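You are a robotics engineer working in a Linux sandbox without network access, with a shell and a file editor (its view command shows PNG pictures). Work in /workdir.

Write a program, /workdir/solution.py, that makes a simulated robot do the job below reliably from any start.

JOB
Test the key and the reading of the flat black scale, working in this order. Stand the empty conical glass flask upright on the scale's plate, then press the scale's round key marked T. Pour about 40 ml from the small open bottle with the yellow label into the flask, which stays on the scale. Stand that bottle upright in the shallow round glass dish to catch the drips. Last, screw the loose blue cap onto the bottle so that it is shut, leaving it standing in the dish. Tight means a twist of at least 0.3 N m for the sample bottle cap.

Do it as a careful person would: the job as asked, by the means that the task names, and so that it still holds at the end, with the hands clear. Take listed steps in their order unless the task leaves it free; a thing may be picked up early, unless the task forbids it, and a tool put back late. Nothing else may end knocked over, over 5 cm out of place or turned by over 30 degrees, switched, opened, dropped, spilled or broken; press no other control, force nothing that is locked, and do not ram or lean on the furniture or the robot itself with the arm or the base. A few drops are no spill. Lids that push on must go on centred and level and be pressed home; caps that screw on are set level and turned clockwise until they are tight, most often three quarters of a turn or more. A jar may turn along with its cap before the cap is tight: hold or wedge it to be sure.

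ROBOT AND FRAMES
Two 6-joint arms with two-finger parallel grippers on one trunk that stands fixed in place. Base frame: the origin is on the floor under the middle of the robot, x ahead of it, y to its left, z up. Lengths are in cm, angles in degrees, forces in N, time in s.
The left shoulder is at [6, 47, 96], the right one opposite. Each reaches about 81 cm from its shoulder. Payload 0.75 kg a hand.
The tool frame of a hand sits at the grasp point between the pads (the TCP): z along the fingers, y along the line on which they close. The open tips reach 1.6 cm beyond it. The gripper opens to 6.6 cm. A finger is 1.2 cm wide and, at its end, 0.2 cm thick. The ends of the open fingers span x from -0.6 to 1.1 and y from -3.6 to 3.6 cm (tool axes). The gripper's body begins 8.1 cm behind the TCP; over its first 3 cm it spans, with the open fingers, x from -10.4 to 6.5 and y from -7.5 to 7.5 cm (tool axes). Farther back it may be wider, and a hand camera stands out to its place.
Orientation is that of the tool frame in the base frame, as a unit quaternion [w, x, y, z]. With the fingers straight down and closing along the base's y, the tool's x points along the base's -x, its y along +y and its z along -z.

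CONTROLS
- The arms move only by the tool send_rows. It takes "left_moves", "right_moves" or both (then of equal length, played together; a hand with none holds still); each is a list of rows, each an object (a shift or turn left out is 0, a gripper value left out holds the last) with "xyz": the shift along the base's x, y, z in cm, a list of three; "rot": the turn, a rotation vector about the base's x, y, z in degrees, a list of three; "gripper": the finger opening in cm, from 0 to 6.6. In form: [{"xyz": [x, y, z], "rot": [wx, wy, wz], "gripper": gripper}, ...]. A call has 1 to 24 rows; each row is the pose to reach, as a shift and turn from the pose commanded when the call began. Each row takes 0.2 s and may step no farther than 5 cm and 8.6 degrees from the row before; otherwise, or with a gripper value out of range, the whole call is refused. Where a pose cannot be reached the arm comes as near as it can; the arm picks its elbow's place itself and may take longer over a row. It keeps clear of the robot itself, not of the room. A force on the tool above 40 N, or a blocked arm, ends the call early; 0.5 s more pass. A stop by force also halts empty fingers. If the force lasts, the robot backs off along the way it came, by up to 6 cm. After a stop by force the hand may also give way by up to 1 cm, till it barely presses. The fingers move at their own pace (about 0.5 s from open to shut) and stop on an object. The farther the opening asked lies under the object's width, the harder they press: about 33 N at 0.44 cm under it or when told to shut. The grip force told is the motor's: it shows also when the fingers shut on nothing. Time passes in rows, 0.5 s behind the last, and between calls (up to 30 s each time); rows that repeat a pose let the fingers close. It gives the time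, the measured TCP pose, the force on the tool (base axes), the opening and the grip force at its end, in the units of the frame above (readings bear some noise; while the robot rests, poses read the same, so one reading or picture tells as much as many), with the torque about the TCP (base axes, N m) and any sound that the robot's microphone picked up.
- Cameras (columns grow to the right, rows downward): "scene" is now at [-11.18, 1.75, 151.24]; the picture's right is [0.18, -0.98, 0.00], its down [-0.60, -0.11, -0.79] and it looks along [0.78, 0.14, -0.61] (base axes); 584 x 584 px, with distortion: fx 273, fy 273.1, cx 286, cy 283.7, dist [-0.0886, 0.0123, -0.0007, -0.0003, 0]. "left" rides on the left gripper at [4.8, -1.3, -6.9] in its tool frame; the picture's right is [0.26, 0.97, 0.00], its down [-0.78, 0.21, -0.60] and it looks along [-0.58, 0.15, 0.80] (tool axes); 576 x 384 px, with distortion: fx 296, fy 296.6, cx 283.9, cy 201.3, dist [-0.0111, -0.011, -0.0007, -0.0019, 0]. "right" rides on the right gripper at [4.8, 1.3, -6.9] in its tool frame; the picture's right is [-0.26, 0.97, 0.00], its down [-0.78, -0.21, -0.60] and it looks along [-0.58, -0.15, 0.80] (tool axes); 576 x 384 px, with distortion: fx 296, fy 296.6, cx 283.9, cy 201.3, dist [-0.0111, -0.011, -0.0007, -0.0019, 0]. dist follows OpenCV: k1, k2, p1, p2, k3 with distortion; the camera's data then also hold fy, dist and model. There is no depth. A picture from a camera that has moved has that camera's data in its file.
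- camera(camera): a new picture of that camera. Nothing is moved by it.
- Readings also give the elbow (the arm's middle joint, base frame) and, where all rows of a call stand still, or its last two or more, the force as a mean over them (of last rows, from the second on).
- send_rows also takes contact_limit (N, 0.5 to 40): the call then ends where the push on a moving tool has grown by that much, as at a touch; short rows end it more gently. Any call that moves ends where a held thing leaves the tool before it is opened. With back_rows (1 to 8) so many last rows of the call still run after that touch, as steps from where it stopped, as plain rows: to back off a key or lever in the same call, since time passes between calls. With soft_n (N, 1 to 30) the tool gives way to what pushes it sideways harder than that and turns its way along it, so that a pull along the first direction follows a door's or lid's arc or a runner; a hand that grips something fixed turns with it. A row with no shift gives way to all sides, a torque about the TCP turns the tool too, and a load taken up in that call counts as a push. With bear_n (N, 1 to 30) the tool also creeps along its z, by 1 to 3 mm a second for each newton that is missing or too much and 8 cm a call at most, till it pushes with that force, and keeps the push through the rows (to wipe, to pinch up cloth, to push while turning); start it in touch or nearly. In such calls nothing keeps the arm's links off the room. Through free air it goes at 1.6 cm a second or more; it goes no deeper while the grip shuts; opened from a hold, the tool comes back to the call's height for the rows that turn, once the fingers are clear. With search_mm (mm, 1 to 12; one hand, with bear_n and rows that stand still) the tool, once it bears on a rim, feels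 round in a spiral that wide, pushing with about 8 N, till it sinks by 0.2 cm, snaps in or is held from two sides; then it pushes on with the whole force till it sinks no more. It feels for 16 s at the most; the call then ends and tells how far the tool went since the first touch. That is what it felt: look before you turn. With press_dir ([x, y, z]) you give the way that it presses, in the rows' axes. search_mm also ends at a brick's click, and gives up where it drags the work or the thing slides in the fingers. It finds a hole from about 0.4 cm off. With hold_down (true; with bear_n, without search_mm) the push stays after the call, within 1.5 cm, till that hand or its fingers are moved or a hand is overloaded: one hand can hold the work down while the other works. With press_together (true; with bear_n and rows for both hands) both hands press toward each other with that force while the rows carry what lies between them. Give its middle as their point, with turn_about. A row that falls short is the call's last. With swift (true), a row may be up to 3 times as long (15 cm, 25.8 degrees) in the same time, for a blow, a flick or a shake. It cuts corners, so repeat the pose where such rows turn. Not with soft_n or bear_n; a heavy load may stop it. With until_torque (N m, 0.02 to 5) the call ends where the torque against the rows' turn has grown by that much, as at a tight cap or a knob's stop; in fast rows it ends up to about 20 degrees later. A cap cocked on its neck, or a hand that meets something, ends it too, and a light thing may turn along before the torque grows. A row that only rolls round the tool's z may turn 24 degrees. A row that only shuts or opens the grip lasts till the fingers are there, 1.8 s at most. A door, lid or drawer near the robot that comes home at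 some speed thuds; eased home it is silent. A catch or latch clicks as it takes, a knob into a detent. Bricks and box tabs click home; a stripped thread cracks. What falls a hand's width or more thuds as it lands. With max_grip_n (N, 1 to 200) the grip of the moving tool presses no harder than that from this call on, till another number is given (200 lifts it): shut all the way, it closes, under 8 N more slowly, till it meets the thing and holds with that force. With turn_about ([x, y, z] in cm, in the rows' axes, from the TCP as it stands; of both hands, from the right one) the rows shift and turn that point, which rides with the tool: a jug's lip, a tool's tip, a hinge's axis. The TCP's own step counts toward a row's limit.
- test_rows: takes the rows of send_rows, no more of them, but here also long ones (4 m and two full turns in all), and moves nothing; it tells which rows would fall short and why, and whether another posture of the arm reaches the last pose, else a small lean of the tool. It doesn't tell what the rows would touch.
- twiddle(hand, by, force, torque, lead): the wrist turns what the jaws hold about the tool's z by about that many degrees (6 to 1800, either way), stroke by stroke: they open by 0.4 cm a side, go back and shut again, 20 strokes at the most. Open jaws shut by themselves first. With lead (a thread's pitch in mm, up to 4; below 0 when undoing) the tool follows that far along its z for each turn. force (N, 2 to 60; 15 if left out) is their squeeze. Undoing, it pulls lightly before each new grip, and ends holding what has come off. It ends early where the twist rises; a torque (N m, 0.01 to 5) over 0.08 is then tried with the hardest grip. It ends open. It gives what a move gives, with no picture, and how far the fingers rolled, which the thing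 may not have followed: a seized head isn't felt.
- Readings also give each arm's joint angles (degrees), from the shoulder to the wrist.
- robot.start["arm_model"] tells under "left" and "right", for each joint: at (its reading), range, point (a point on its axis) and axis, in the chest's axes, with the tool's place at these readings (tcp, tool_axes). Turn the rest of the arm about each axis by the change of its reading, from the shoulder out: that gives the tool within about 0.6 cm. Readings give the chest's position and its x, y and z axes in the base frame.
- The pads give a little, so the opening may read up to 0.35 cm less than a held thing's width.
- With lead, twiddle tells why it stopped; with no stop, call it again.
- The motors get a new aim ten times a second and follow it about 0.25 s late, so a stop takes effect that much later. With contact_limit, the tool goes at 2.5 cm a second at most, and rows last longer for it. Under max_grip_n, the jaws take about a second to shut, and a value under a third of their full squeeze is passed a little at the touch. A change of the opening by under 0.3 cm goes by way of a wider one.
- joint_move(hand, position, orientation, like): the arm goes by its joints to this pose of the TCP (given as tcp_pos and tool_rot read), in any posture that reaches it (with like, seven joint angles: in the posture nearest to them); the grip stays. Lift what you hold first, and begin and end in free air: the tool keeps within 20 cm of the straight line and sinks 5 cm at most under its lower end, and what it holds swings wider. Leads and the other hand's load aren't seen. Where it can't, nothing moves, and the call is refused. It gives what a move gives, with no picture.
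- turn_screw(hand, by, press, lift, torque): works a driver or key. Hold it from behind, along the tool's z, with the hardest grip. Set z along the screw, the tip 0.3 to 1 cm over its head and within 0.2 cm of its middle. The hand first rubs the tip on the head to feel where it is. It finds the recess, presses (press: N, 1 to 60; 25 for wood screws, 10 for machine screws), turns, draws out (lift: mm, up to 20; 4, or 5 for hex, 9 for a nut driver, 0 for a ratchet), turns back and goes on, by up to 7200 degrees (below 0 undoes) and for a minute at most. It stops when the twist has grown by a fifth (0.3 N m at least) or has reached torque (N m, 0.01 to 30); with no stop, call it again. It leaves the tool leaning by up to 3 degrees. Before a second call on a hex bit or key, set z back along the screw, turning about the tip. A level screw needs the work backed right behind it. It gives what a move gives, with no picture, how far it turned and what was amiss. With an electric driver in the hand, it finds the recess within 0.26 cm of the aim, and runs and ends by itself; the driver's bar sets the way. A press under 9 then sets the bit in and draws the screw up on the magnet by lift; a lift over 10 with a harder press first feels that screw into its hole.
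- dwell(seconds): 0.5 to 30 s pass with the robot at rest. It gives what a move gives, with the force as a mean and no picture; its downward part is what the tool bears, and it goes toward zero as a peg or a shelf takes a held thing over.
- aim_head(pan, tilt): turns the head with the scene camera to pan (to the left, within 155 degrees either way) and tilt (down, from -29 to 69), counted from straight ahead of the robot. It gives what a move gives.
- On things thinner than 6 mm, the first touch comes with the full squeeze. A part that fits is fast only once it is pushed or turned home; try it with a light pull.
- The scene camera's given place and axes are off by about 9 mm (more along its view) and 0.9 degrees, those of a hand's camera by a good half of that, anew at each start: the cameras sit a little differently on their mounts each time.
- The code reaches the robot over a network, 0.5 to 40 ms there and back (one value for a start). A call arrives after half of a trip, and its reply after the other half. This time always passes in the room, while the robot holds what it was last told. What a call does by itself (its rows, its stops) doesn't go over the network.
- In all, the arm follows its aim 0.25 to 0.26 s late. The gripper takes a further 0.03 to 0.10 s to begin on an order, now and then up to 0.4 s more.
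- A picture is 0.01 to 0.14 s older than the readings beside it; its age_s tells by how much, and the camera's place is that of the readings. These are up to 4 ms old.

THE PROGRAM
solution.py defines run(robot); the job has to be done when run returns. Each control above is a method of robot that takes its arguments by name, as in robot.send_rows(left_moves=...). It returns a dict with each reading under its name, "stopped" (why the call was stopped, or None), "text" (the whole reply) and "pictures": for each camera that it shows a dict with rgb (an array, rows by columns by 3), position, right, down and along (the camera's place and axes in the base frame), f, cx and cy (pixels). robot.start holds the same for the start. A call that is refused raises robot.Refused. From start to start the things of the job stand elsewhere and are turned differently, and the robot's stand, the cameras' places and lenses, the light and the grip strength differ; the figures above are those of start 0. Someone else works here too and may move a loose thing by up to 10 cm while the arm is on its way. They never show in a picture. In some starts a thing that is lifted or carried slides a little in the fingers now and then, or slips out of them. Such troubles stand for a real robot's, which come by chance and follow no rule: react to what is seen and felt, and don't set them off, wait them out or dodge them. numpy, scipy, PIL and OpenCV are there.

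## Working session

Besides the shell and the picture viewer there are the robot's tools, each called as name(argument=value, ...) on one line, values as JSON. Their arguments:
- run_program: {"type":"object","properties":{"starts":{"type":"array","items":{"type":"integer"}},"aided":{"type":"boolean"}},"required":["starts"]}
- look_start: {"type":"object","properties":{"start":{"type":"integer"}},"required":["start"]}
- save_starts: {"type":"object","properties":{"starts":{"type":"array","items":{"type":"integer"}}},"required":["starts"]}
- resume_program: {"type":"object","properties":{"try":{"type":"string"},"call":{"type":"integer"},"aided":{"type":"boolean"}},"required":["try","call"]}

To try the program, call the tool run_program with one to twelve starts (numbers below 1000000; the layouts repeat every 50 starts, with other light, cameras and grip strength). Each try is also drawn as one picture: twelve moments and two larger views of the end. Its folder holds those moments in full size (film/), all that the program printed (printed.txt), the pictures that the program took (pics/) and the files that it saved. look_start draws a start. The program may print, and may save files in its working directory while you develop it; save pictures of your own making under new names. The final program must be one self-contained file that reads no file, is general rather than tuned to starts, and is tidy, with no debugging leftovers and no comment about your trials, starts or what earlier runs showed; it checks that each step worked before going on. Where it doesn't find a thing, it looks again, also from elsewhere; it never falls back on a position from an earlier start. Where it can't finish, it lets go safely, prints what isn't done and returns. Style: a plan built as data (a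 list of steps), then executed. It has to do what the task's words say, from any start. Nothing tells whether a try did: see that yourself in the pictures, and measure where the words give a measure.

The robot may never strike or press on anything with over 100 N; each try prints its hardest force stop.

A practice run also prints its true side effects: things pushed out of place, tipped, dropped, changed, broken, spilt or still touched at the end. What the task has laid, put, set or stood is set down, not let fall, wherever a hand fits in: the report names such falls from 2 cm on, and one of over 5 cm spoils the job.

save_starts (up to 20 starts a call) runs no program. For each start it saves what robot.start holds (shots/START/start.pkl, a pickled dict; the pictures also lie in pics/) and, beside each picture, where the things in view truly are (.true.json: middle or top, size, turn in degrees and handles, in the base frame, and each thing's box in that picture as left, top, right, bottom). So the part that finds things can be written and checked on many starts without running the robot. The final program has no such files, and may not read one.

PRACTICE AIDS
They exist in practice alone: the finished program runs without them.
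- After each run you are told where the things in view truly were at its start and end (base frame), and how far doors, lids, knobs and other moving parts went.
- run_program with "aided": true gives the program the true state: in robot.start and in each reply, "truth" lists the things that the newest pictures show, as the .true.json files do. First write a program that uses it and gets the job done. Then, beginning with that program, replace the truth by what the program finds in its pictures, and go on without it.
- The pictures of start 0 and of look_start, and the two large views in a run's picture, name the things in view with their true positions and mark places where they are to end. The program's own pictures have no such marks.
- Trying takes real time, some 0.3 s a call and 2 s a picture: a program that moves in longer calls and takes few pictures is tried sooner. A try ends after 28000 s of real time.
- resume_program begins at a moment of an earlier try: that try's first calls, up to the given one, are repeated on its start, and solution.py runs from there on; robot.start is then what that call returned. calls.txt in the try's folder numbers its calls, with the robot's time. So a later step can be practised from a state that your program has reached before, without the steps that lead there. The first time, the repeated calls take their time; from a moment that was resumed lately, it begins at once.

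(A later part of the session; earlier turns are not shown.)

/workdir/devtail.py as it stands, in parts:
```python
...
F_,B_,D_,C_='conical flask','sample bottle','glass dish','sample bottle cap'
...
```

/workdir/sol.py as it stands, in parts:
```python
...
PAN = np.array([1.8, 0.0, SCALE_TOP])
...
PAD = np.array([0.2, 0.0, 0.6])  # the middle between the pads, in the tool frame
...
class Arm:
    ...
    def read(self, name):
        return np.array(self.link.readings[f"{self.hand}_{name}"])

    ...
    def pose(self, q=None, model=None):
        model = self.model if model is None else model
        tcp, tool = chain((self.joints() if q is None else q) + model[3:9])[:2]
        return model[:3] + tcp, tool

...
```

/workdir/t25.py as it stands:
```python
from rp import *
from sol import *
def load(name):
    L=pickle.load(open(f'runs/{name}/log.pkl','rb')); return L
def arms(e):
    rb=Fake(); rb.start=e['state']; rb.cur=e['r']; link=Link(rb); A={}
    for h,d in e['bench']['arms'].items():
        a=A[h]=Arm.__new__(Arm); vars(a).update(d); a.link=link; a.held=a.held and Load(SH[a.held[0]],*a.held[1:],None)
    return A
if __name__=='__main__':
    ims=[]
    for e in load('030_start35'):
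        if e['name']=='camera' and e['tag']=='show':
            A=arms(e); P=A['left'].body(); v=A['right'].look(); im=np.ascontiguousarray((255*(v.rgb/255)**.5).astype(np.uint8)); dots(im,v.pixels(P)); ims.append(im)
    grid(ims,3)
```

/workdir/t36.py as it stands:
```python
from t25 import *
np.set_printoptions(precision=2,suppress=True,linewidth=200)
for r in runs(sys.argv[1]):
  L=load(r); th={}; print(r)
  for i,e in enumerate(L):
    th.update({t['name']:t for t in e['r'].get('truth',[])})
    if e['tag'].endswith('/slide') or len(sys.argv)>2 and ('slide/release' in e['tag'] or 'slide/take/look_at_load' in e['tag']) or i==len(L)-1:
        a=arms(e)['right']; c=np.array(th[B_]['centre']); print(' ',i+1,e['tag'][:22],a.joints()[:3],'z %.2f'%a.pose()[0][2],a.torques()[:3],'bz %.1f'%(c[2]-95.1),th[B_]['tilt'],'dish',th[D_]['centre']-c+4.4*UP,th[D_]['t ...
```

```bash
cd /workdir; cat runs/037_start68/notes.txt | cut -c1-220; ls runs/037_start68; cat devtail.py; cat slips.py; cat pours.py
```

```text
0 0s STEP find_scale
1 0s STEP calibrate
20 45s sightings 7 [-2.69 -1.78 -0.03 -2.09 -0.23  0.17  2.47 -1.18 -1.75  0.33 -0.13 -0.37  0.28  0.39  0.11]
20 45s STEP survey
26 53s   loc survey/spot bottle [  6.88 -22.76   0.  ] 0.35 err [ 0.28  0.14 -0.03]
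26 53s   loc survey/spot dish [-15.58 -14.96   0.  ] 0.53 err [0.12 0.14 0.05]
26 53s   loc survey/spot cap [-16.42  -5.04   0.  ] 0.23 err [ 0.08 -0.04  0.05]
27 56s STEP calibrate
45 99s sightings 7 [ 0.37 -1.37  0.03 -1.3  -0.02  0.02 -0.48  1.13 -0.66 -0.41  0.47  0.66 -0.28 -0.09 -0.16]
45 99s STEP survey
51 107s   loc survey/spot flask [-2.26 17.42  0.  ] 0.59 err [ 0.14 -0.08  0.05]
52 109s STEP stand_flask
55 113s   loc stand_flask/pick/take/find/locate_near flask [-2.26 17.5   0.  ] 0.59 err [0.14 0.   0.05]
55 113s room left [42.  0. 12.] 1.99
57 116s   loc stand_flask/pick/take/confirm/locate_near flask [-2.1 17.3  0. ] 0.55 err [ 0.3  -0.2   0.05]
57 116s   loc stand_flask/pick/take/locate_near flask [-2.3  17.42  0.  ] 0.60 err [ 0.1  -0.08  0.05]
60 121s   exact stand_flask/pick/take 1 [-0.07  0.01 -0.03]
63 125s room left [0] 1.50
67 133s   exact stand_flask/set_down 3 [ 0.16 -0.11  0.14]
76 143s down [ 2.4  2.2  1.6  1.2  0.8  0.2 -0.2 -0.2 -0.3] [0.  0.3 0.1 0.1 0.2 0.1 0.1 0.5 0.9]
82 153s   loc stand_flask/find/locate_near flask [ 2.11 -0.06  1.8 ] 0.59 err [ 0.01 -0.06  0.05]
82 153s STEP press_key
88 164s   exact press_key 2 [ 0.04 -0.07  0.09]
89 166s HEARD press_key/play click
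93 171s   read 0 [0.91 0.96]
95 173s   read 0 [0.92 0.96]
95 173s STEP pour
96 173s   read 0 [0.92 0.96]
98 174s   read 0 [0.92 0.97]
100 176s   loc pour/find/locate_near flask [2.19 0.14 1.8 ] 0.59 err [0.09 0.14 0.05]
103 180s   loc pour/pick/take/find/locate_near bottle [  6.58 -22.76   0.  ] 0.51 err [-0.02  0.14 -0.03]
105 183s   loc pour/pick/take/confirm/locate_near bottle [  6.92 -22.76   0.  ] 0.39 err [ 0.32  0.14 -0.03]
105 183s   loc pour/pick/take/locate_near bottle [  6.58 -22.76   0.  ] 0.47 err [-0.02  0.14 -0.03]
112 196s   exact pour/pick/take 4 [-0.01 -0.03 -0.  ]
116 200s   held bottle err [ 0.06  0.15 -0.12] tilt 0.80 1 op 5.54 rel [22.2 -7.7  8.2]
116 200s   fit bottle 0.86 [-0. -0.  0.]
117 204s STOPPED pour/play stopped in row 17 (right hand): the held thing left the tool; the commanded pose is now the measured one
117 204s HEARD pour/play thud
117 204s TROUBLE the right arm stopped in row 17 (right hand): the held thing left the tool; the commanded pose is now the measured one
117 204s STEP pour
122 211s   read 0 [0.91 0.96]
124 212s   read 0 [0.91 0.95]
126 216s   loc pour/find/locate_near flask [2.19 0.18 1.8 ] 0.55 err [0.09 0.18 0.05]
129 220s   loc pour/pick/take/find/locate_near bottle [ 17.19 -27.62   0.  ] 0.23 err [ 12.99 -11.32   1.88]
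131 223s   loc pour/pick/take/find/locate_near bottle [ 25.77 -18.96   0.  ] 0.24 err [21.57 -2.66  1.88]
133 224s   loc pour/pick/take/find/locate_near bottle [ 35.85 -13.     0.  ] 0.24 err [31.65  3.3   1.88]
135 228s   loc pour/pick/take/find/guesses/spot bottle [-17.46  -9.58   0.  ] 0.26 err [-21.66   6.72   1.88]
137 230s   loc pour/pick/take/find/locate_near bottle [-20.12 -11.2    0.  ] 0.28 err [-24.32   5.1    1.88]
139 232s   loc pour/pick/take/find/locate_near bottle [-20.62 -11.     0.  ] 0.29 err [-24.82   5.3    1.88]
141 235s   loc pour/pick/take/find/guesses/spot bottle [  8.   -22.58   0.  ] 0.26 err [ 3.8  -6.28  1.88]
143 238s   loc pour/pick/take/find/locate_near bottle [  2.2  -20.62   0.  ] 0.22 err [-2.   -4.32  1.88]
145 240s   loc pour/pick/take/find/locate_near bottle [ 12.32 -21.78   0.  ] 0.20 err [ 8.12 -5.48  1.88]
147 242s   loc pour/pick/take/find/locate_near bottle [ 18.82 -27.44   0.  ] 0.21 err [ 14.62 -11.14   1.88]
149 245s   loc pour/pick/take/find/guesses/spot bottle [-17.7  -21.24   0.  ] 0.23 err [-21.9   -4.94   1.88]
151 248s   loc pour/pick/take/find/locate_near bottle [-16.7  -16.04   0.4 ] 0.20 err [-20.9    0.26   2.28]
151 248s TROUBLE the bottle is not to be seen
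151 248s STEP pour
152 248s   read 0 [0.91 0.96]
154 250s   read 0 [0.91 0.96]
156 253s   loc pour/find/locate_near flask [2.15 0.14 1.8 ] 0.54 err [0.05 0.14 0.05]
159 257s   loc pour/pick/take/find/locate_near bottle [ 17.11 -27.62   0.  ] 0.20 err [ 12.91 -11.32   1.88]
161 259s   loc pour/pick/take/find/locate_near bottle [ 12.39 -24.5    0.  ] 0.24 err [ 8.19 -8.2   1.88]
163 261s   loc pour/pick/take/find/locate_near bottle [ 15.51 -28.     0.  ] 0.23 err [ 11.31 -11.7    1.88]
165 264s   loc pour/pick/take/find/guesses/spot bottle [-17.5   -9.66   0.  ] 0.26 err [-21.7    6.64   1.88]
167 267s   loc pour/pick/take/find/locate_near bottle [-19.96 -11.3    0.  ] 0.30 err [-24.16   5.     1.88]
169 268s   loc pour/pick/take/find/locate_near bottle [-20.58 -10.8    0.  ] 0.28 err [-24.78   5.5    1.88]
171 271s   loc pour/pick/take/find/guesses/spot bottle [  8.08 -22.5    0.  ] 0.26 err [ 3.88 -6.2   1.88]
173 274s   loc pour/pick/take/find/locate_near bottle [ 19.16 -27.5    0.  ] 0.21 err [ 14.96 -11.2    1.88]
175 276s   loc pour/pick/take/find/locate_near bottle [ 25.98 -18.92   0.  ] 0.25 err [21.78 -2.62  1.88]
177 278s   loc pour/pick/take/find/locate_near bottle [ 34.74 -13.8    0.  ] 0.23 err [30.54  2.5   1.88]
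179 282s   loc pour/pick/take/find/guesses/spot bottle [-17.7 -20.8   0. ] 0.22 err [-21.9   -4.5    1.88]
181 284s   loc pour/pick/take/find/locate_near bottle [-23.58 -13.3    0.  ] 0.20 err [-27.78   3.     1.88]
183 286s   loc pour/pick/take/find/locate_near bottle [-22.  -12.3   0. ] 0.29 err [-26.2    4.     1.88]
183 286s TROUBLE the bottle is not to be seen
183 286s STEP pour
184 286s   read 0 [0.91 0.96]
186 288s   read 0 [0.91 0.96]
188 291s   loc pour/find/locate_near flask [2.11 0.14 1.8 ] 0.55 err [0.01 0.14 0.05]
191 295s   loc pour/pick/take/find/locate_near bottle [ 15.45 -27.78   0.  ] 0.23 err [ 11.25 -11.48   1.88]
193 297s   loc pour/pick/take/find/locate_near bottle [ 12.21 -24.36   0.  ] 0.27 err [ 8.01 -8.06  1.88]
195 299s   loc pour/pick/take/find/locate_near bottle [ 18.63 -27.7    0.  ] 0.22 err [ 14.43 -11.4    1.88]
197 302s   loc pour/pick/take/find/guesses/spot bottle [  7.3  -11.76   0.  ] 0.24 err [3.1  4.54 1.88]
199 305s   loc pour/pick/take/find/locate_near bottle [ 12.04 -21.92   0.  ] 0.22 err [ 7.84 -5.62  1.88]
201 307s   loc pour/pick/take/find/locate_near bottle [ 18.74 -27.38   0.  ] 0.22 err [ 14.54 -11.08   1.88]
203 309s   loc pour/pick/take/find/locate_near bottle [ 25.96 -18.96   0.  ] 0.26 err [21.76 -2.66  1.88]
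205 312s   loc pour/pick/take/find/guesses/spot bottle [  8.26 -22.62   0.  ] 0.26 err [ 4.06 -6.32  1.88]
207 315s   loc pour/pick/take/find/locate_near bottle [  4.5 -17.7   0. ] 0.20 err [ 0.3  -1.4   1.88]
209 317s   loc pour/pick/take/find/locate_near bottle [  1.26 -19.7    0.  ] 0.20 err [-2.94 -3.4   1.88]
211 319s   loc pour/pick/take/find/locate_near bottle [ 12.1  -20.82   0.  ] 0.22 err [ 7.9  -4.52  1.88]
213 322s   loc pour/pick/take/find/guesses/spot bottle [-17.92 -21.04   0.  ] 0.22 err [-22.12  -4.74   1.88]
215 325s   loc pour/pick/take/find/locate_near bottle [-15.84 -16.16   0.4 ] 0.20 err [-20.04   0.14   2.28]
217 327s   loc pour/pick/take/find/locate_near bottle [-19.54 -13.36   0.  ] 0.23 err [-23.74   2.94   1.88]
219 328s   loc pour/pick/take/find/locate_near bottle [-20.8  -12.86   0.  ] 0.27 err [-25.     3.44   1.88]
219 328s TROUBLE the bottle is not to be seen
219 328s STEP pour
220 328s   read 0 [0.92 0.96]
222 330s   read 0 [0.92 0.96]
224 333s   loc pour/find/locate_near flask [2.11 0.14 1.8 ] 0.54 err [0.01 0.14 0.05]
227 337s   loc pour/pick/take/find/locate_near bottle [ 17.37 -27.58   0.  ] 0.22 err [ 13.17 -11.28   1.88]
229 339s   loc pour/pick/take/find/locate_near bottle [ 25.83 -19.     0.  ] 0.24 err [21.63 -2.7   1.88]
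231 341s   loc pour/pick/take/find/locate_near bottle [ 34.75 -13.74   0.  ] 0.23 err [30.55  2.56  1.88]
233 344s   loc pour/pick/take/find/guesses/spot bottle [  7.62 -11.88   0.  ] 0.22 err [3.42 4.42 1.88]
235 347s   loc pour/pick/take/find/locate_near bottle [ 17.86 -22.26   0.  ] 0.20 err [13.66 -5.96  1.88]
237 350s   loc pour/pick/take/find/guesses/spot bottle [  8.08 -22.62   0.  ] 0.27 err [ 3.88 -6.32  1.88]
239 353s   loc pour/pick/take/find/locate_near bottle [  4.34 -17.62   0.  ] 0.22 err [ 0.14 -1.32  1.88]
241 355s   loc pour/pick/take/find/locate_near bottle [  4.68 -17.62   0.  ] 0.20 err [ 0.48 -1.32  1.88]
243 358s   loc pour/pick/take/find/guesses/spot bottle [-17.92 -21.28   0.  ] 0.24 err [-22.12  -4.98   1.88]
245 361s   loc pour/pick/take/find/locate_near bottle [-23.68 -13.52   0.  ] 0.19 err [-27.88   2.78   1.88]
245 361s TROUBLE the bottle is not to be seen
245 361s STEP pour
246 361s   read 0 [0.91 0.96]
248 363s   read 0 [0.91 0.95]
250 366s   loc pour/find/locate_near flask [2.11 0.1  1.8 ] 0.55 err [0.01 0.1  0.05]
253 370s   loc pour/pick/take/find/locate_near bottle [ 17.41 -27.58   0.  ] 0.22 err [ 13.21 -11.28   1.88]
255 372s   loc pour/pick/take/find/locate_near bottle [ 12.25 -24.84   0.  ] 0.26 err [ 8.05 -8.54  1.88]
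257 374s   loc pour/pick/take/find/locate_near bottle [ 16.09 -28.     0.  ] 0.23 err [ 11.89 -11.7    1.88]
259 377s   loc pour/pick/take/find/guesses/spot bottle [-17.38  -9.62   0.  ] 0.25 err [-21.58   6.68   1.88]
261 380s   loc pour/pick/take/find/locate_near bottle [-19.96 -11.24   0.  ] 0.32 err [-24.16   5.06   1.88]
263 382s   loc pour/pick/take/find/locate_near bottle [-20.92 -11.7    0.  ] 0.30 err [-25.12   4.6    1.88]
263 382s room right [30. 40.  3.] 0.54
265 385s   loc pour/pick/take/confirm/locate_near bottle [-20.54 -10.8    0.  ] 0.08 err [-24.74   5.5    1.88]
265 385s TROUBLE the bottle is no longer where it was seen
265 385s STEP recover
265 385s STEP clear_hands
calls.txt
film
film.png
log.pkl
notes.txt
pics
printed.txt
solution.py
start.pkl


# ---- DEV HARNESS
import pickle, traceback, sys
np.set_printoptions(precision=2,suppress=True,linewidth=200)
LOG=[]; TH={}; ARMS={}; NOTES=[]; STATE={}; BRIEF=[]
def _tag(): return '/'.join(f.name for f in traceback.extract_stack()[:-1] if f.filename.endswith('solution.py') and f.name[0] not in '_<' and f.name not in('run','main','view','look','send','glide','advance','call','attempt','note','move','carry_out'))
def _plain(b): return dict(feet={s.name:f.copy() for s,f in b.feet.items()},extra={k:v for k,v in vars(b).items() if k not in('link','arms','feet','left','right')},arms={h:{**{k:v for k,v in vars(a).items() if k not in('link','sightings','held')},'held':a.held and (a.held.shape.name,a.held.foot,a.held.axis)} for h,a in ARMS.items()})
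def note(*a,bench=None):
    st=LOG[-1]['state'] if LOG else {}
    s=' '.join('%.2f'%x if isinstance(x,float) else str(x) for x in a)
    if a[0]=='tip' and B_ in TH:
        f,ax=ARMS['right'].load_pose(); u=unit(level(ax)); d=lip_of(T(B_)-4.675*ax,ax)-T(F_)-7.25*UP; s+=' tilt %.1f true %s along %.2f side %.2f up %.2f'%(tilt_of(ax),TH[B_]['tilt'],d@u,np.cross(u,d)[2],d[2])
    NOTES.append('%d %.0fs %s'%(len(LOG),st.get('clock',0),s))
_call=Link.call
def _logged(self,control,**k):
    try: r=_call(self,control,**k)
    except Trouble as e: note('REFUSED',_tag(),e); raise
    for t in r.get('truth',[]):
        n=t['name']
        if n in NAME.values() and n in TH and norm(np.subtract(t['centre'],TH[n]['centre']))>1.5 and not any(a.held and NAME[a.held.shape.name]==n for a in ARMS.values()): note('  moved',n,np.subtract(t['centre'],TH[n]['centre']),t['tilt'])
        TH[n]=t
    tag=_tag(); rr=r
    if control!='camera': rr={a:b for a,b in r.items() if a!='pictures'}
    LOG.append(dict(name=control,args=k,r=rr,state={a:b for a,b in self.readings.items() if a not in('pictures','truth','text')},tag=tag,models={h:a.model.copy() for h,a in ARMS.items()},bench=_plain(STATE['b']) if STATE else None))
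    if r['stopped']: note('STOPPED',tag,r['stopped'][:150])
    for a in r:
        if 'reach' in a or 'short' in a or "can't" in a or 'itself' in a: note('EXTRA',tag,a[:130],str(r[a])[:160])
    if 'heard' in r: note('HEARD',tag,r['heard'])
    if control=='camera' and k['camera'] in ARMS:
        a=ARMS[k['camera']]
        if a.held and NAME[a.held.shape.name] in [t['name'] for t in r.get('truth',[])]:
            f,ax=a.load_pose(); n=NAME[a.held.shape.name]; note('  held',a.held.shape.name,'err',f+ax*MID(a.held.shape)-T(n),'tilt',float(tilt_of(ax)),TH[n]['tilt'],'op',a.read('opening'),*(('rel',T(n)-T(B_ if a.held.shape is CAP else D_)) if a.held.shape is not FLASK and D_ in TH else ()))
    return r
Link.call=_logged
_init=Arm.__init__
def _arm(self,*a): _init(self,*a); ARMS[self.hand]=self
Arm.__init__=_arm
_binit=Bench.__init__
def _bench(self,*a): _binit(self,*a); STATE['b']=self
Bench.__init__=_bench
F_,B_,D_,C_='conical flask','sample bottle','glass dish','sample bottle cap'
NAME={'flask':F_,'bottle':B_,'dish':D_,'cap':C_,'capped bottle':C_,'shut bottle':C_}
def MID(s): return s.height-1.25 if s.blue else s.height/2
def T(n): return np.array(TH[n]['centre'])-TH['bench scale pan']['top']+PAN
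_locate=locate
def locate(shape,views,places):
    f,s=_locate(shape,views,places); n=NAME[shape.name]
    note('  loc',_tag()[:-7],shape.name,f,float(s),*(('err',f+MID(shape)*UP-T(n)) if n in TH else ())); return f,s
_move=Arm.move
def _mv(self,goal,speed=1.0,exact=False):
    n=len(LOG); r=_move(self,goal,speed,exact)
    if exact: note('  exact',_tag(),len(LOG)-n,self.pose()[0]-self.pose(goal)[0])
    return r
Arm.move=_mv
_run=globals().get('run')
def run(robot):
    for t in robot.start.get('truth',[]): TH[t['name']]=t
    try: globals().get('main',_run)(robot)
    except Exception as e: note('CRASH','/'.join('%s:%d'%(f.name,f.lineno) for f in traceback.extract_tb(e.__traceback__)[1:]),repr(e)); print(NOTES[-1])
    finally:
        pickle.dump(robot.start,open('start.pkl','wb')); pickle.dump(LOG,open('log.pkl','wb')); open('notes.txt','w').write('\n'.join(NOTES)+'\n')
"""in-hand slides per run, from the truth"""
from t25 import *
for n in sum((runs(p) for p in sys.argv[1].split(',')),[]):
    last={}; carry=0; t0=0
    for i,e in enumerate(load(n)):
        if not e['bench'] or not e['bench']['arms']: continue
        th={t['name']:t for t in e['r'].get('truth',[])}
        if 'bench scale pan' in th: O=np.array(th['bench scale pan']['top'])-PAN
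        for h,a in arms(e).items():
            if not a.held: last.pop(h,None); continue
            nm=NAME[a.held.shape.name]; carry+=e['state']['clock']-t0
            if nm not in th: continue
            tcp,tool=a.pose(); p=(np.array(th[nm]['centre'])-O-tcp)@tool
            if h in last and norm(p-last[h])>.45: d=p-last[h]; print(n,i+1,'%.0fs'%e['state']['clock'],'carry %.0f'%carry,e['tag'][:30],nm,'along %.1f across %.1f'%(d@a.held.axis,np.cross(a.held.axis,d)[1]),'tilt',th[nm]['tilt'],'%.0f'%tilt_of(a.load_pose()[1]),'z %.1f'%(th[nm]['centre'][2]-90),'op',a.read('opening'),a.read('gripper_force'),(e['r']['stopped'] or '')[:40])
            last[h]=p
        t0=e['state']['clock']
import glob,re,sys,pickle
for f in sorted(glob.glob(f'runs/{sys.argv[1]}/notes.txt')):
    t=open(f).read()
    if ' tip ' not in t: continue
    o=[]; on=False
    for l in t.splitlines():
        m=re.search(r' tip .*tilt ([\d.]+) true (\d+) along (\S+) side (\S+) up (\S+)',l)
        if m: on=True; o.append("| %s a%s s%s u%s:"%(l.split()[3],m[3],m[4],m[5]))
        elif 'STEP' in l: on=False
        elif on and '  read' in l: o.append(l.split()[3])
    print(f.split('/')[1],*o)
```

```bash
cd /workdir; python3 slips.py '037*'; python3 pours.py '037*' | cut -c1-200
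```

```text
037_start34 156 263s carry 86 stand_bottle/set_down/hover/go sample bottle along -0.5 across 0.2 tilt 8 10 z 9.2 op 5.39 32.8 
037_start66 156 275s carry 92 stand_bottle/set_down/hover/go sample bottle along -0.5 across -0.1 tilt 4 0 z 7.3 op 5.41 21.6 
037_start68 117 204s carry 28 pour/play sample bottle along -17.1 across -0.6 tilt 90 1 z 2.8 op 0.0 22.2 stopped in row 17 (right hand): the held
037_start12 | 80.25 a-0.30 s-0.20 u2.08: 24 21 21 | 86.19 a-0.15 s-0.06 u1.86: 43 41 41
037_start34 | 80.25 a-0.36 s0.25 u2.15: 22 18 18 | 86.50 a-0.43 s0.11 u2.09: 39 36 36 | 87.75 a-0.38 s0.17 u1.95: 44 44
037_start51 | 80.25 a-0.31 s-0.18 u2.17: 25 21 21 | 86.19 a-0.29 s-0.06 u2.02: 43 39 39
037_start65 | 80.25 a-0.48 s-0.51 u1.91: 24 21 21 | 86.19 a-0.49 s-0.51 u1.95: 42 38 38
037_start66 | 80.25 a-0.25 s-0.20 u2.05: 23 20 20 | 86.50 a-0.24 s-0.18 u1.96: 40 39 39
037_start70 | 80.25 a-0.17 s-0.01 u1.91: 24 21 21 | 86.19 a-0.13 s0.01 u2.02: 39 38 38
037_start76 | 80.25 a-0.22 s-0.15 u1.83: 25 21 21 | 86.19 a-0.14 s-0.09 u1.86: 42 39 39
037_start79 | 80.25 a-0.23 s-0.24 u1.96: 25 21 21 | 86.19 a-0.34 s-0.16 u1.85: 39 38 38
037_start80 | 80.25 a-0.81 s0.05 u1.89: 12 3 0 0 | 86.50 a-0.95 s0.02 u1.95: 42 39 39
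037_start86 | 80.25 a-0.31 s0.14 u1.77: 27 23 23 | 85.56 a-0.17 s0.15 u1.75: 42 40 40
037_start89 | 80.25 a-0.27 s-0.02 u2.04: 25 21 21 | 86.19 a-0.07 s0.02 u1.83: 43 40 40
```

```bash
cd /workdir; python3 slips.py '027*,03[0-6]*' 2>&1 | cut -c1-200; cat t25.py; python3 - <<'E'
from t25 import *
L=load('037_start68')
for i in range(111,119):
    e=L[i]; print(i+1,e['name'],e['tag'],e['state']['clock'],e['state']['right_tcp_pos'],e['state']['right_opening'],e['state']['right_gripper_force'],e['state']['right_wrist_force'], len(e['args'].get('right_moves',[])))
print(L[116]['r']['text'])
for r in L[116]['args']['right_moves']: print(np.round(r['xyz'],2),np.round(r['rot'],1))
E
```

```text
027_start21 63 121s carry 2 stand_flask/pick conical flask along -2.2 across 0.1 tilt 3 0 z 8.5 op 3.56 32.7 
Traceback (most recent call last):
  File "/workdir/slips.py", line 9, in <module>
    for h,a in arms(e).items():
               ~~~~^^^
  File "/workdir/t25.py", line 8, in arms
    a=A[h]=Arm.__new__(Arm); vars(a).update(d); a.link=link; a.held=a.held and Load(SH[a.held[0]],*a.held[1:],None)
                                                                                    ~~^^^^^^^^^^^
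KeyError: 'covered bottle'
from rp import *
from sol import *
def load(name):
    L=pickle.load(open(f'runs/{name}/log.pkl','rb')); return L
def arms(e):
    rb=Fake(); rb.start=e['state']; rb.cur=e['r']; link=Link(rb); A={}
    for h,d in e['bench']['arms'].items():
        a=A[h]=Arm.__new__(Arm); vars(a).update(d); a.link=link; a.held=a.held and Load(SH[a.held[0]],*a.held[1:],None)
    return A
if __name__=='__main__':
    ims=[]
    for e in load('030_start35'):
        if e['name']=='camera' and e['tag']=='show':
            A=arms(e); P=A['left'].body(); v=A['right'].look(); im=np.ascontiguousarray((255*(v.rgb/255)**.5).astype(np.uint8)); dots(im,v.pixels(P)); ims.append(im)
    grid(ims,3)
112 send_rows pour/pick/take/play 195.8 [50.38, -17.13, 93.85] 6.6 0.0 [4.8, 5.5, -7.7] 3
113 send_rows pour/pick/take/grip 197.1 [50.36, -17.12, 93.94] 5.54 28.1 [2.5, 2.5, -2.8] 3
114 camera pour/pick/take/look_at_load 197.1 [50.36, -17.12, 93.94] 5.54 28.1 [2.5, 2.5, -2.8] 0
115 send_rows pour/pick/play 199.5 [50.36, -17.14, 97.99] 5.54 28.4 [0.5, 1.1, -11.8] 9
116 camera pour/pick/check_grip/follow_load/look_at_load 199.5 [50.36, -17.14, 97.99] 5.54 28.4 [0.5, 1.1, -11.8] 0
117 send_rows pour/play 204.5 [50.29, -17.58, 108.81] 0.0 22.2 [-3.3, -4.0, -3.3] 17
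118 send_rows recover/release/play 205.6 [50.27, -17.59, 108.77] 0.0 22.1 [0.5, -0.6, -2.0] 3
119 send_rows recover/release/grip 207.1 [50.28, -17.53, 108.79] 6.6 0.1 [4.4, 2.7, 0.0] 3
clock: 204.5
left_tcp_pos: [25.12, 15.42, 110.32]
left_tool_rot: [0.164, 0.487, 0.853, -0.088]
left_wrist_force: [0.6, -1.3, 2.8]
left_mean force: [1.62, -2.81, 0.29]
left_torque: [0.27, 0.2, -0.01]
left_opening: 6.6
left_gripper_force: 0.0
left_joint angles: [59.0, -11.8, 0.0, 97.4, -0.5, 73.0, -0.4]
left_elbow: [5.78, 47.3, 126.61]
right_tcp_pos: [50.29, -17.58, 108.81]
right_tool_rot: [0.51, -0.13, 0.848, 0.065]
right_wrist_force: [-3.3, -4.0, -3.3]
right_mean force: [1.85, 0.99, -8.6]
right_torque: [0.17, -0.14, 0.35]
right_opening: 0.0
right_gripper_force: 22.2
right_joint angles: [41.9, 3.3, 0.0, 100.9, -55.6, 27.9, 63.8]
right_elbow: [11.71, -41.89, 125.6]
right joints allow a turn about the tool's z of: [110.0, -240.0]
chest position: [0.01, 0.0, 96.01]
chest axes: [[1.0, 0.0, 0.0], [0.0, 1.0, 0.0], [0.0, 0.0, 1.0]]
head pan, tilt: [4.2, 42.9]
heard: thud
stopped in row 17 (right hand): the held thing left the tool; the commanded pose is now the measured one
[ 0.1  -0.15  0.08] [-0.4 -0.3 -0.5]
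[ 0.16 -0.2   0.44] [-0.5 -0.4 -0.7]
[ 0.24 -0.28  1.02] [-0.5 -0.6 -1. ]
[ 0.34 -0.39  1.78] [-0.6 -0.8 -1.4]
[ 0.41 -0.51  2.68] [-0.8 -0.9 -1.8]
[ 0.45 -0.63  3.67] [-0.9 -1.  -2.2]
[ 0.45 -0.73  4.71] [-1.  -0.9 -2.4]
[ 0.39 -0.81  5.74] [-1.  -0.8 -2.5]
[ 0.28 -0.86  6.74] [-1.  -0.5 -2.5]
[ 0.14 -0.87  7.66] [-1.  -0.2 -2.3]
[-0.02 -0.85  8.47] [-1.   0.  -1.9]
[-0.18 -0.82  9.14] [-1.   0.3 -1.6]
[-0.32 -0.78  9.64] [-0.9  0.5 -1.3]
[-0.4  -0.76  9.95] [-0.9  0.6 -1. ]
[-0.43 -0.75 10.05] [-0.9  0.6 -1. ]
[-0.43 -0.75 10.05] [-0.9  0.6 -1. ]
[-0.43 -0.75 10.05] [-0.9  0.6 -1. ]
```

View /workdir/runs/037_start68/film.png

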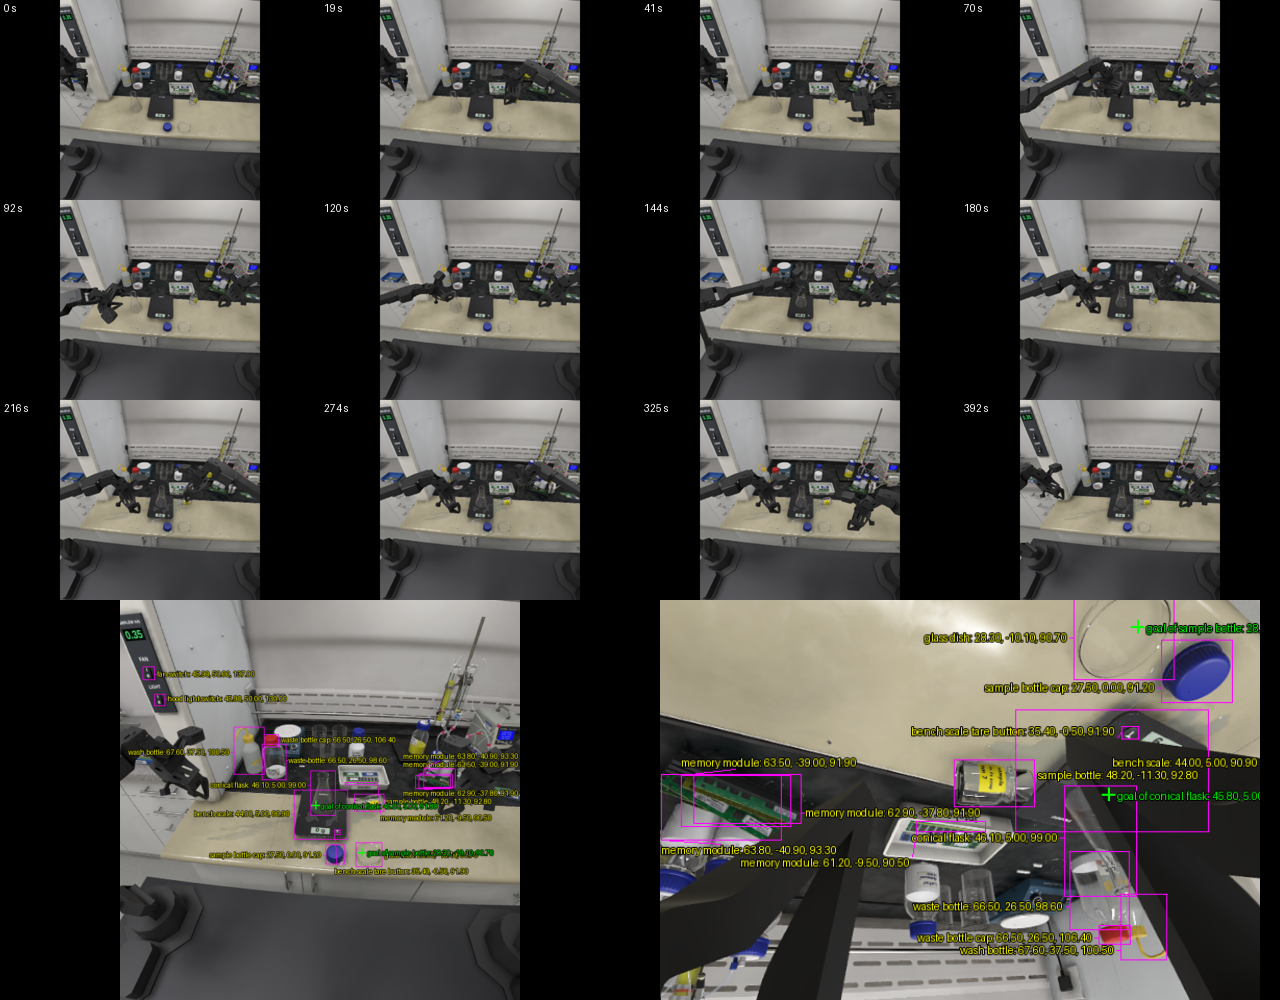

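```bash
cd /workdir; grep -n "SH *=" -r rp.py sol.py t25.py; sed -i "s/Load(SH\[a.held\[0\]\]/Load(SH.get(a.held[0],CAPPED)/" t25.py; python3 slips.py '027*,028*,029*,03[0-7]*' 2>&1 | cut -c1-200; ls -d runs/02[6-9]* runs/03* | tr '\n' ' '
```

```text
rp.py:5:SH={s.name:s for s in(sol.FLASK,sol.BOTTLE,sol.DISH,sol.CAP,sol.CAPPED)}; NAME={'flask':F_,'bottle':B_,'dish':D_,'cap':C_,'capped bottle':C_,'shut bottle':C_}; UP=sol.UP
sol.py:397:DISH = Shape("dish", 3.8, 3.8, 1.5, 0.3, walls=(), rings=((3.7, 1.45, 180, 48), (3.7, 0.1, 70, 10)))
027_start21 63 121s carry 2 stand_flask/pick conical flask along -2.2 across 0.1 tilt 3 0 z 8.5 op 3.56 32.7 
029_start35 19 311s carry 311  sample bottle cap along -0.5 across -0.1 tilt 14 15 z 10.6 op 4.99 28.9 
032_start0 143 235s carry 27 pour sample bottle along -5.8 across 0.8 tilt 3 0 z 13.5 op 3.99 32.9 
032_start0 156 260s carry 52 pour/check_grip/set_down/hover sample bottle along 0.6 across 1.6 tilt 25 5 z 5.2 op 3.96 33.4 
032_start0 158 262s carry 54 pour/check_grip/set_down sample bottle along 3.2 across 2.4 tilt 77 2 z 3.7 op 3.96 33.1 
032_start19 208 332s carry 137 stand_bottle/find/look_at/go sample bottle along -0.7 across 0.3 tilt 29 30 z 10.7 op 5.39 30.0 
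032_start21 66 124s carry 6 stand_flask/set_down/hover/go conical flask along -1.9 across 0.3 tilt 4 0 z 11.6 op 3.51 32.9 
033_start0 129 230s carry 39 pour sample bottle along -0.6 across -0.2 tilt 55 55 z 19.1 op 5.4 33.3 
036_start34 22 256s carry 25 play sample bottle along -0.7 across 0.1 tilt 65 65 z 17.9 op 5.39 33.3 
037_start34 156 263s carry 86 stand_bottle/set_down/hover/go sample bottle along -0.5 across 0.2 tilt 8 10 z 9.2 op 5.39 32.8 
037_start66 156 275s carry 92 stand_bottle/set_down/hover/go sample bottle along -0.5 across -0.1 tilt 4 0 z 7.3 op 5.41 21.6 
037_start68 117 204s carry 28 pour/play sample bottle along -17.1 across -0.6 tilt 90 1 z 2.8 op 0.0 22.2 stopped in row 17 (right hand): the held
runs/026_start12 runs/026_start21 runs/026_start33 runs/026_start35 runs/026_start37 runs/026_start4 runs/027_start21 runs/027_start35 runs/027_start37 runs/027_start4 runs/028_start35 runs/029_start35 runs/030_start35 runs/031_start35 runs/032_start0 runs/032_start12 runs/032_start19 runs/032_start21 runs/032_start27 runs/032_start3 runs/032_start33 runs/032_start37 runs/032_start38 runs/032_start7 runs/033_start0 runs/033_start19 runs/033_start33 runs/033_start37 runs/034_start12 runs/034_start21 runs/034_start27 runs/034_start3 runs/034_start33 runs/034_start34 runs/034_start35 runs/034_start37 runs/034_start38 runs/034_start7 runs/035_start34 runs/036_start34 runs/037_start12 runs/037_start34 runs/037_start51 runs/037_start65 runs/037_start66 runs/037_start68 runs/037_start70 runs/037_start76 runs/037_start79 runs/037_start80 runs/037_start86 runs/037_start89 
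```

```bash
cd /workdir; cat > t37.py <<'E'
"""opening and grip force while the bottle is held, and its true place in the hand"""
from t25 import *
for n in sum((runs(p) for p in sys.argv[1].split(',')),[]):
    o=[]; last=None
    for i,e in enumerate(load(n)):
        if not e['bench'] or not e['bench']['arms']: continue
        th={t['name']:t for t in e['r'].get('truth',[])}
        if 'bench scale pan' in th: O=np.array(th['bench scale pan']['top'])-PAN
        a=arms(e)['right']
        if not a.held or a.held.shape.name!='bottle': continue
        op,gf=float(a.read('opening')),float(a.read('gripper_force'))
        if last is None or abs(op-last[0])>.025 or abs(gf-last[1])>2:
            s='%d:%.2f/%.0f'%(i+1,op,gf)
            if B_ in th:
                tcp,tool=a.pose(); p=(np.array(th[B_]['centre'])-O-tcp)@tool-PAD
                s+='(%.1f,%.1f)'%(p@a.held.axis,np.cross(a.held.axis,p)[1])
            o.append(s); last=op,gf
    print(n,*o)
E
python3 t37.py '032*,033*,034*,037*'
```

```text
032_start0 141:5.40/33(1.6,-0.1) 143:3.99/33(-4.3,0.7) 144:3.96/33(-4.3,0.6)
032_start3 136:5.42/23(1.7,-0.2)
032_start7 141:5.51/25(1.8,0.1)
032_start12 131:5.48/33(1.8,-0.2)
032_start19 134:5.48/33(1.7,-0.2) 190:5.39/31(1.6,-0.4)
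032_start21 151:5.46/33(1.6,-0.3) 195:5.41/30(1.8,-0.3) 244:5.38/31(1.6,-0.5)
032_start27 141:5.46/32(1.8,-0.2)
032_start33
032_start37 135:5.50/25(1.7,0.0)
032_start38 136:5.41/21(1.7,-0.0)
033_start0 124:5.40/33(1.7,-0.2)
033_start19 115:5.46/33(1.7,-0.3) 159:5.39/31(1.6,-0.5)
033_start33
033_start37 120:5.50/25(1.5,-0.1)
034_start3 114:5.42/23(1.7,-0.1)
034_start7 130:5.51/25(1.6,-0.0) 173:5.48/24(1.6,-0.1)
034_start12 112:5.47/33(1.5,-0.3)
034_start21 117:5.46/33(1.6,-0.4) 149:5.43/32(1.9,-0.3) 170:5.38/30(1.7,-0.6)
034_start27 118:5.46/32(1.6,-0.3)
034_start33 126:5.52/26(1.6,-0.0)
034_start34 123:5.42/33(1.6,-0.1) 151:5.39/32(1.5,-0.1)
034_start35 117:5.52/33(1.6,-0.0) 170:5.49/32(1.2,-0.2) 171:5.42/29(1.2,-0.2)
034_start37 115:5.50/25(1.4,-0.1)
034_start38 115:5.41/21(1.8,-0.1)
037_start12 119:5.48/33(1.6,-0.3) 132:5.42/31(1.7,-0.3)
037_start34 115:5.42/33(1.6,-0.0) 129:5.39/32(1.2,-0.2)
037_start51 115:5.49/33(1.7,-0.2) 129:5.46/33(1.5,-0.2)
037_start65 120:5.52/33(1.7,0.2) 137:5.49/33(1.8,0.2)
037_start66 121:5.42/22(1.8,0.1)
037_start68 115:5.54/28(1.7,-0.1) 117:0.00/22(-15.4,-0.6)
037_start70 118:5.44/33(1.8,-0.5)
037_start76 120:5.43/25(1.6,-0.1)
037_start79 113:5.40/32(1.7,-0.1)
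037_start80 124:5.40/29(1.7,-0.2)
037_start86 120:5.41/31(1.6,-0.1)
037_start89 114:5.42/31(1.6,-0.2) 130:5.39/31(1.7,-0.3)
```

```bash
cd /workdir; sed -n '/STEP pour/,/STEP stand_bottle/p' runs/037_start80/notes.txt | cut -c1-200; echo; grep -h -B4 -A12 TROUBLE runs/037_start66/notes.txt | cut -c1-200; echo; grep -h -B6 -A12 TROUBLE runs/037_start86/notes.txt | cut -c1-200; grep -h -E "STOPPED|EXTRA|REFUSED" runs/037*/notes.txt | cut -c1-250
```

```text
106 197s STEP pour
107 197s   read 0 [0.92 0.96]
109 199s   read 0 [0.92 0.96]
111 202s   loc pour/find/locate_near flask [2.05 0.07 1.8 ] 0.57 err [0.25 0.07 0.05]
114 206s   loc pour/pick/take/find/locate_near bottle [  4.3  -13.12   0.  ] 0.50 err [ 0.1   0.08 -0.03]
114 206s room right [40. 24.  3.] 1.78
116 209s   loc pour/pick/take/confirm/locate_near bottle [  4.14 -13.08   0.  ] 0.55 err [-0.06  0.12 -0.03]
116 209s   loc pour/pick/take/locate_near bottle [  4.18 -13.04   0.  ] 0.55 err [-0.02  0.16 -0.03]
121 217s   exact pour/pick/take 3 [-0.01  0.06 -0.06]
125 221s   held bottle err [-0.09  0.14  0.04] tilt 0.52 0 op 5.4 rel [12.2  9.   7.6]
125 221s   fit bottle 0.72 [-0. -0.  0.]
127 224s   held bottle err [-0.14  0.07 -0.07] tilt 0.22 0 op 5.4 rel [12.2  9.1 18.6]
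127 224s   fit bottle 0.71 [-0. -0.  0.]
134 241s   exact pour 7 [ 0.06 -0.07  0.11]
135 241s   held bottle err [-0.21  0.21  0.07] tilt 56.52 56 op 5.4 rel [17.6 17.2 17.9]
135 241s   fit bottle 0.47 [-0. -0.  0.]
136 241s   loc pour/confirm/locate_near flask [ 1.97 -0.09  1.8 ] 0.56 err [ 0.17 -0.09  0.05]
138 245s   held bottle err [-0.21  0.2   0.05] tilt 64.50 64 op 5.4 rel [14.9 20.2 17.2]
138 245s   fit bottle 0.47 [-0. -0.  0.]
138 245s tip 80.25 [  46.27   15.47   95.63 -113.7    15.81   47.7 ] tilt 64.5 true 64 along -0.81 side 0.05 up 1.89
140 249s   read 12 [0.83 0.89]
142 250s   read 3 [0.79 0.81]
144 252s   read 0 [0.91 0.96]
146 254s   read 0 [0.91 0.97]
148 255s   held bottle err [-0.25  0.18  0.08] tilt 63.84 64 op 5.4 rel [15.  20.  17.1]
148 255s   fit bottle 0.49 [-0. -0.  0.]
148 255s tip 86.50 [  46.29   15.36   95.68 -111.2    16.21   46.  ] tilt 63.8 true 64 along -0.95 side 0.02 up 1.95
150 259s   read 42 [0.87 0.94]
152 261s   read 39 [0.91 0.95]
154 262s   read 39 [0.9  0.95]
155 265s STEP stand_bottle

243 405s   loc tighten/take/locate_near capped bottle [-11.93 -13.41   0.4 ] 0.62 err [ 0.07 -0.11  0.  ]
251 422s   exact tighten/take 5 [-0.06 -0.07  1.29]
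256 427s   loc tighten/take/find/locate_near capped bottle [-11.77 -13.15   0.4 ] 0.51 err [ 0.23  0.15 -0.3 ]
256 427s room right [ 90.   -45.48   9.45] 0.11
256 427s TROUBLE the right hand has no room or no reach there
256 427s STEP tighten
265 446s   loc tighten/take/find/locate_near capped bottle [-12.15 -13.49   0.4 ] 0.59 err [ 0.05 -0.09  0.  ]
265 446s room left [12.  20.   4.8] 1.57
267 449s   loc tighten/take/confirm/locate_near capped bottle [-11.89 -13.65   0.4 ] 0.52 err [ 0.31 -0.25  0.  ]
267 449s   loc tighten/take/locate_near capped bottle [-12.03 -13.53   0.4 ] 0.61 err [ 0.17 -0.13  0.  ]
274 464s   exact tighten/take 4 [-0.04  0.03 -0.04]
279 470s   loc tighten/take/find/locate_near capped bottle [-12.15 -13.33   0.4 ] 0.53 err [-0.05  0.07  0.  ]
279 470s room right [ 90.   -44.82   9.45] 1.36
281 473s   loc tighten/take/confirm/locate_near capped bottle [-12.15 -13.33   0.4 ] 0.55 err [-0.05 -0.03  0.  ]
281 473s   loc tighten/take/locate_near capped bottle [-12.15 -13.33   0.4 ] 0.60 err [-0.05 -0.03  0.  ]
287 481s   exact tighten/take 5 [-0.12 -0.07 -0.34]
294 492s   twists [0.06 0.08 0.11 0.09 0.1 ]

241 384s STEP tighten
245 392s   loc tighten/take/find/locate_near capped bottle [ -8.22 -21.2    0.4 ] 0.57 err [ 0.38 -0.5   0.  ]
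245 392s room left [12.  20.   4.8] 1.99
247 395s   loc tighten/take/confirm/locate_near capped bottle [ -7.84 -21.54   0.4 ] 0.49 err [ 0.76 -0.84  0.  ]
247 395s   loc tighten/take/locate_near capped bottle [ -8.1  -21.32   0.4 ] 0.57 err [ 0.5  -0.62  0.  ]
255 412s   exact tighten/take 5 [ 0.02 -0.28  1.51]
256 413s TROUBLE the fingers did not close on the capped bottle
256 413s STEP tighten
265 430s   loc tighten/take/find/locate_near capped bottle [ -8.3  -21.16   0.4 ] 0.57 err [ 0.4  -0.46  0.  ]
265 430s room left [12.  20.   4.8] 2.00
267 432s   loc tighten/take/confirm/locate_near capped bottle [ -7.96 -21.54   0.4 ] 0.49 err [ 0.74 -0.84  0.  ]
267 432s   loc tighten/take/locate_near capped bottle [ -8.18 -21.32   0.4 ] 0.57 err [ 0.52 -0.62  0.  ]
275 449s   exact tighten/take 5 [ 0.07 -0.15 -0.19]
280 453s   loc tighten/take/find/locate_near capped bottle [ -8.64 -20.62   0.4 ] 0.55 err [-0.04 -0.02 -0.1 ]
280 453s room right [ 90.   -40.61   9.45] 0.88
280 453s detour 1.30
286 464s   loc tighten/take/confirm/locate_near capped bottle [ -8.68 -20.66   0.4 ] 0.55 err [-0.18 -0.06 -0.1 ]
286 464s   loc tighten/take/locate_near capped bottle [ -8.68 -20.66   0.4 ] 0.61 err [-0.18 -0.06 -0.1 ]
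291 470s   exact tighten/take 4 [0.09 0.03 0.06]
117 204s STOPPED pour/play stopped in row 17 (right hand): the held thing left the tool; the commanded pose is now the measured one
```

```bash
cd /workdir; python3 t36.py '037*' | cut -c1-220; for d in runs/037*; do echo $d $(tail -1 $d/notes.txt | cut -c1-12); done
```

```text
037_start12
  340 clear_hands/park/go/pl [22.19 -0.7  82.08] z 21.76 [ 0.16 -1.36  1.83] bz 0.0 0 dish [-0.2  0.5  0. ] 0
037_start34
  352 clear_hands/park/go/pl [ 26.07 -19.42 100.74] z 21.85 [ 0.14  1.8  -1.7 ] bz 0.0 0 dish [0.  0.6 0. ] 0
037_start51
  336 clear_hands/park/go/pl [  7.73 -23.44 104.18] z 21.79 [-0.34 -1.48 -1.63] bz 0.0 0 dish [-0.5  0.2  0. ] 0
037_start65
  349 clear_hands/park/go/pl [22.78 -0.9  82.16] z 21.97 [-0.29  0.72 -0.88] bz 0.0 0 dish [-0.3  0.5  0. ] 0
037_start66
  369 clear_hands/park/go/pl [ 16.2  -13.    94.79] z 22.15 [-0.27 -1.78  0.85] bz 0.0 0 dish [-0.2  0.6  0. ] 0
037_start68
  267 clear_hands/park/go/pl [ 40.83 -20.69 101.85] z 22.05 [0.12 2.81 2.2 ] bz -2.3 90 dish [-19.9   1.2   2.3] 0
037_start70
  309 clear_hands/park/go/pl [31.85 -4.62 87.03] z 21.75 [ 0.3  -1.48 -0.18] bz 0.0 0 dish [ 0.  -0.2  0. ] 0
037_start76
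  355 clear_hands/park/go/pl [ 44.37 -15.54  97.46] z 21.95 [-0.26  0.79 -0.44] bz 0.0 0 dish [-0.1 -0.4  0. ] 0
037_start79
  343 clear_hands/park/go/pl [ 34.27 -13.43  95.52] z 21.92 [-0.36 -0.99  1.74] bz 0.0 0 dish [0.3 0.5 0. ] 0
037_start80
  346 clear_hands/park/go/pl [ 23.3  -30.6  109.25] z 21.92 [ 0.04 -1.45 -1.75] bz 0.0 0 dish [-0.4 -0.1  0. ] 0
037_start86
  353 clear_hands/park/go/pl [30.33 -5.13 86.64] z 21.99 [-0.18 -1.26  1.64] bz 0.0 0 dish [-0.3 -0.1  0. ] 0
037_start89
  363 clear_hands/park/go/pl [ 34.49 -14.21  96.03] z 22.09 [-0.2  -1.07  1.87] bz 0.0 0 dish [-0.1  0.6  0. ] 0
runs/037_start12 338 574s STE
runs/037_start34 350 574s STE
runs/037_start51 334 562s STE
runs/037_start65 347 575s STE
runs/037_start66 367 630s STE
runs/037_start68 265 385s STE
runs/037_start70 307 518s STE
runs/037_start76 353 575s STE
runs/037_start79 341 569s STE
runs/037_start80 344 577s STE
runs/037_start86 351 588s STE
runs/037_start89 361 592s STE
```

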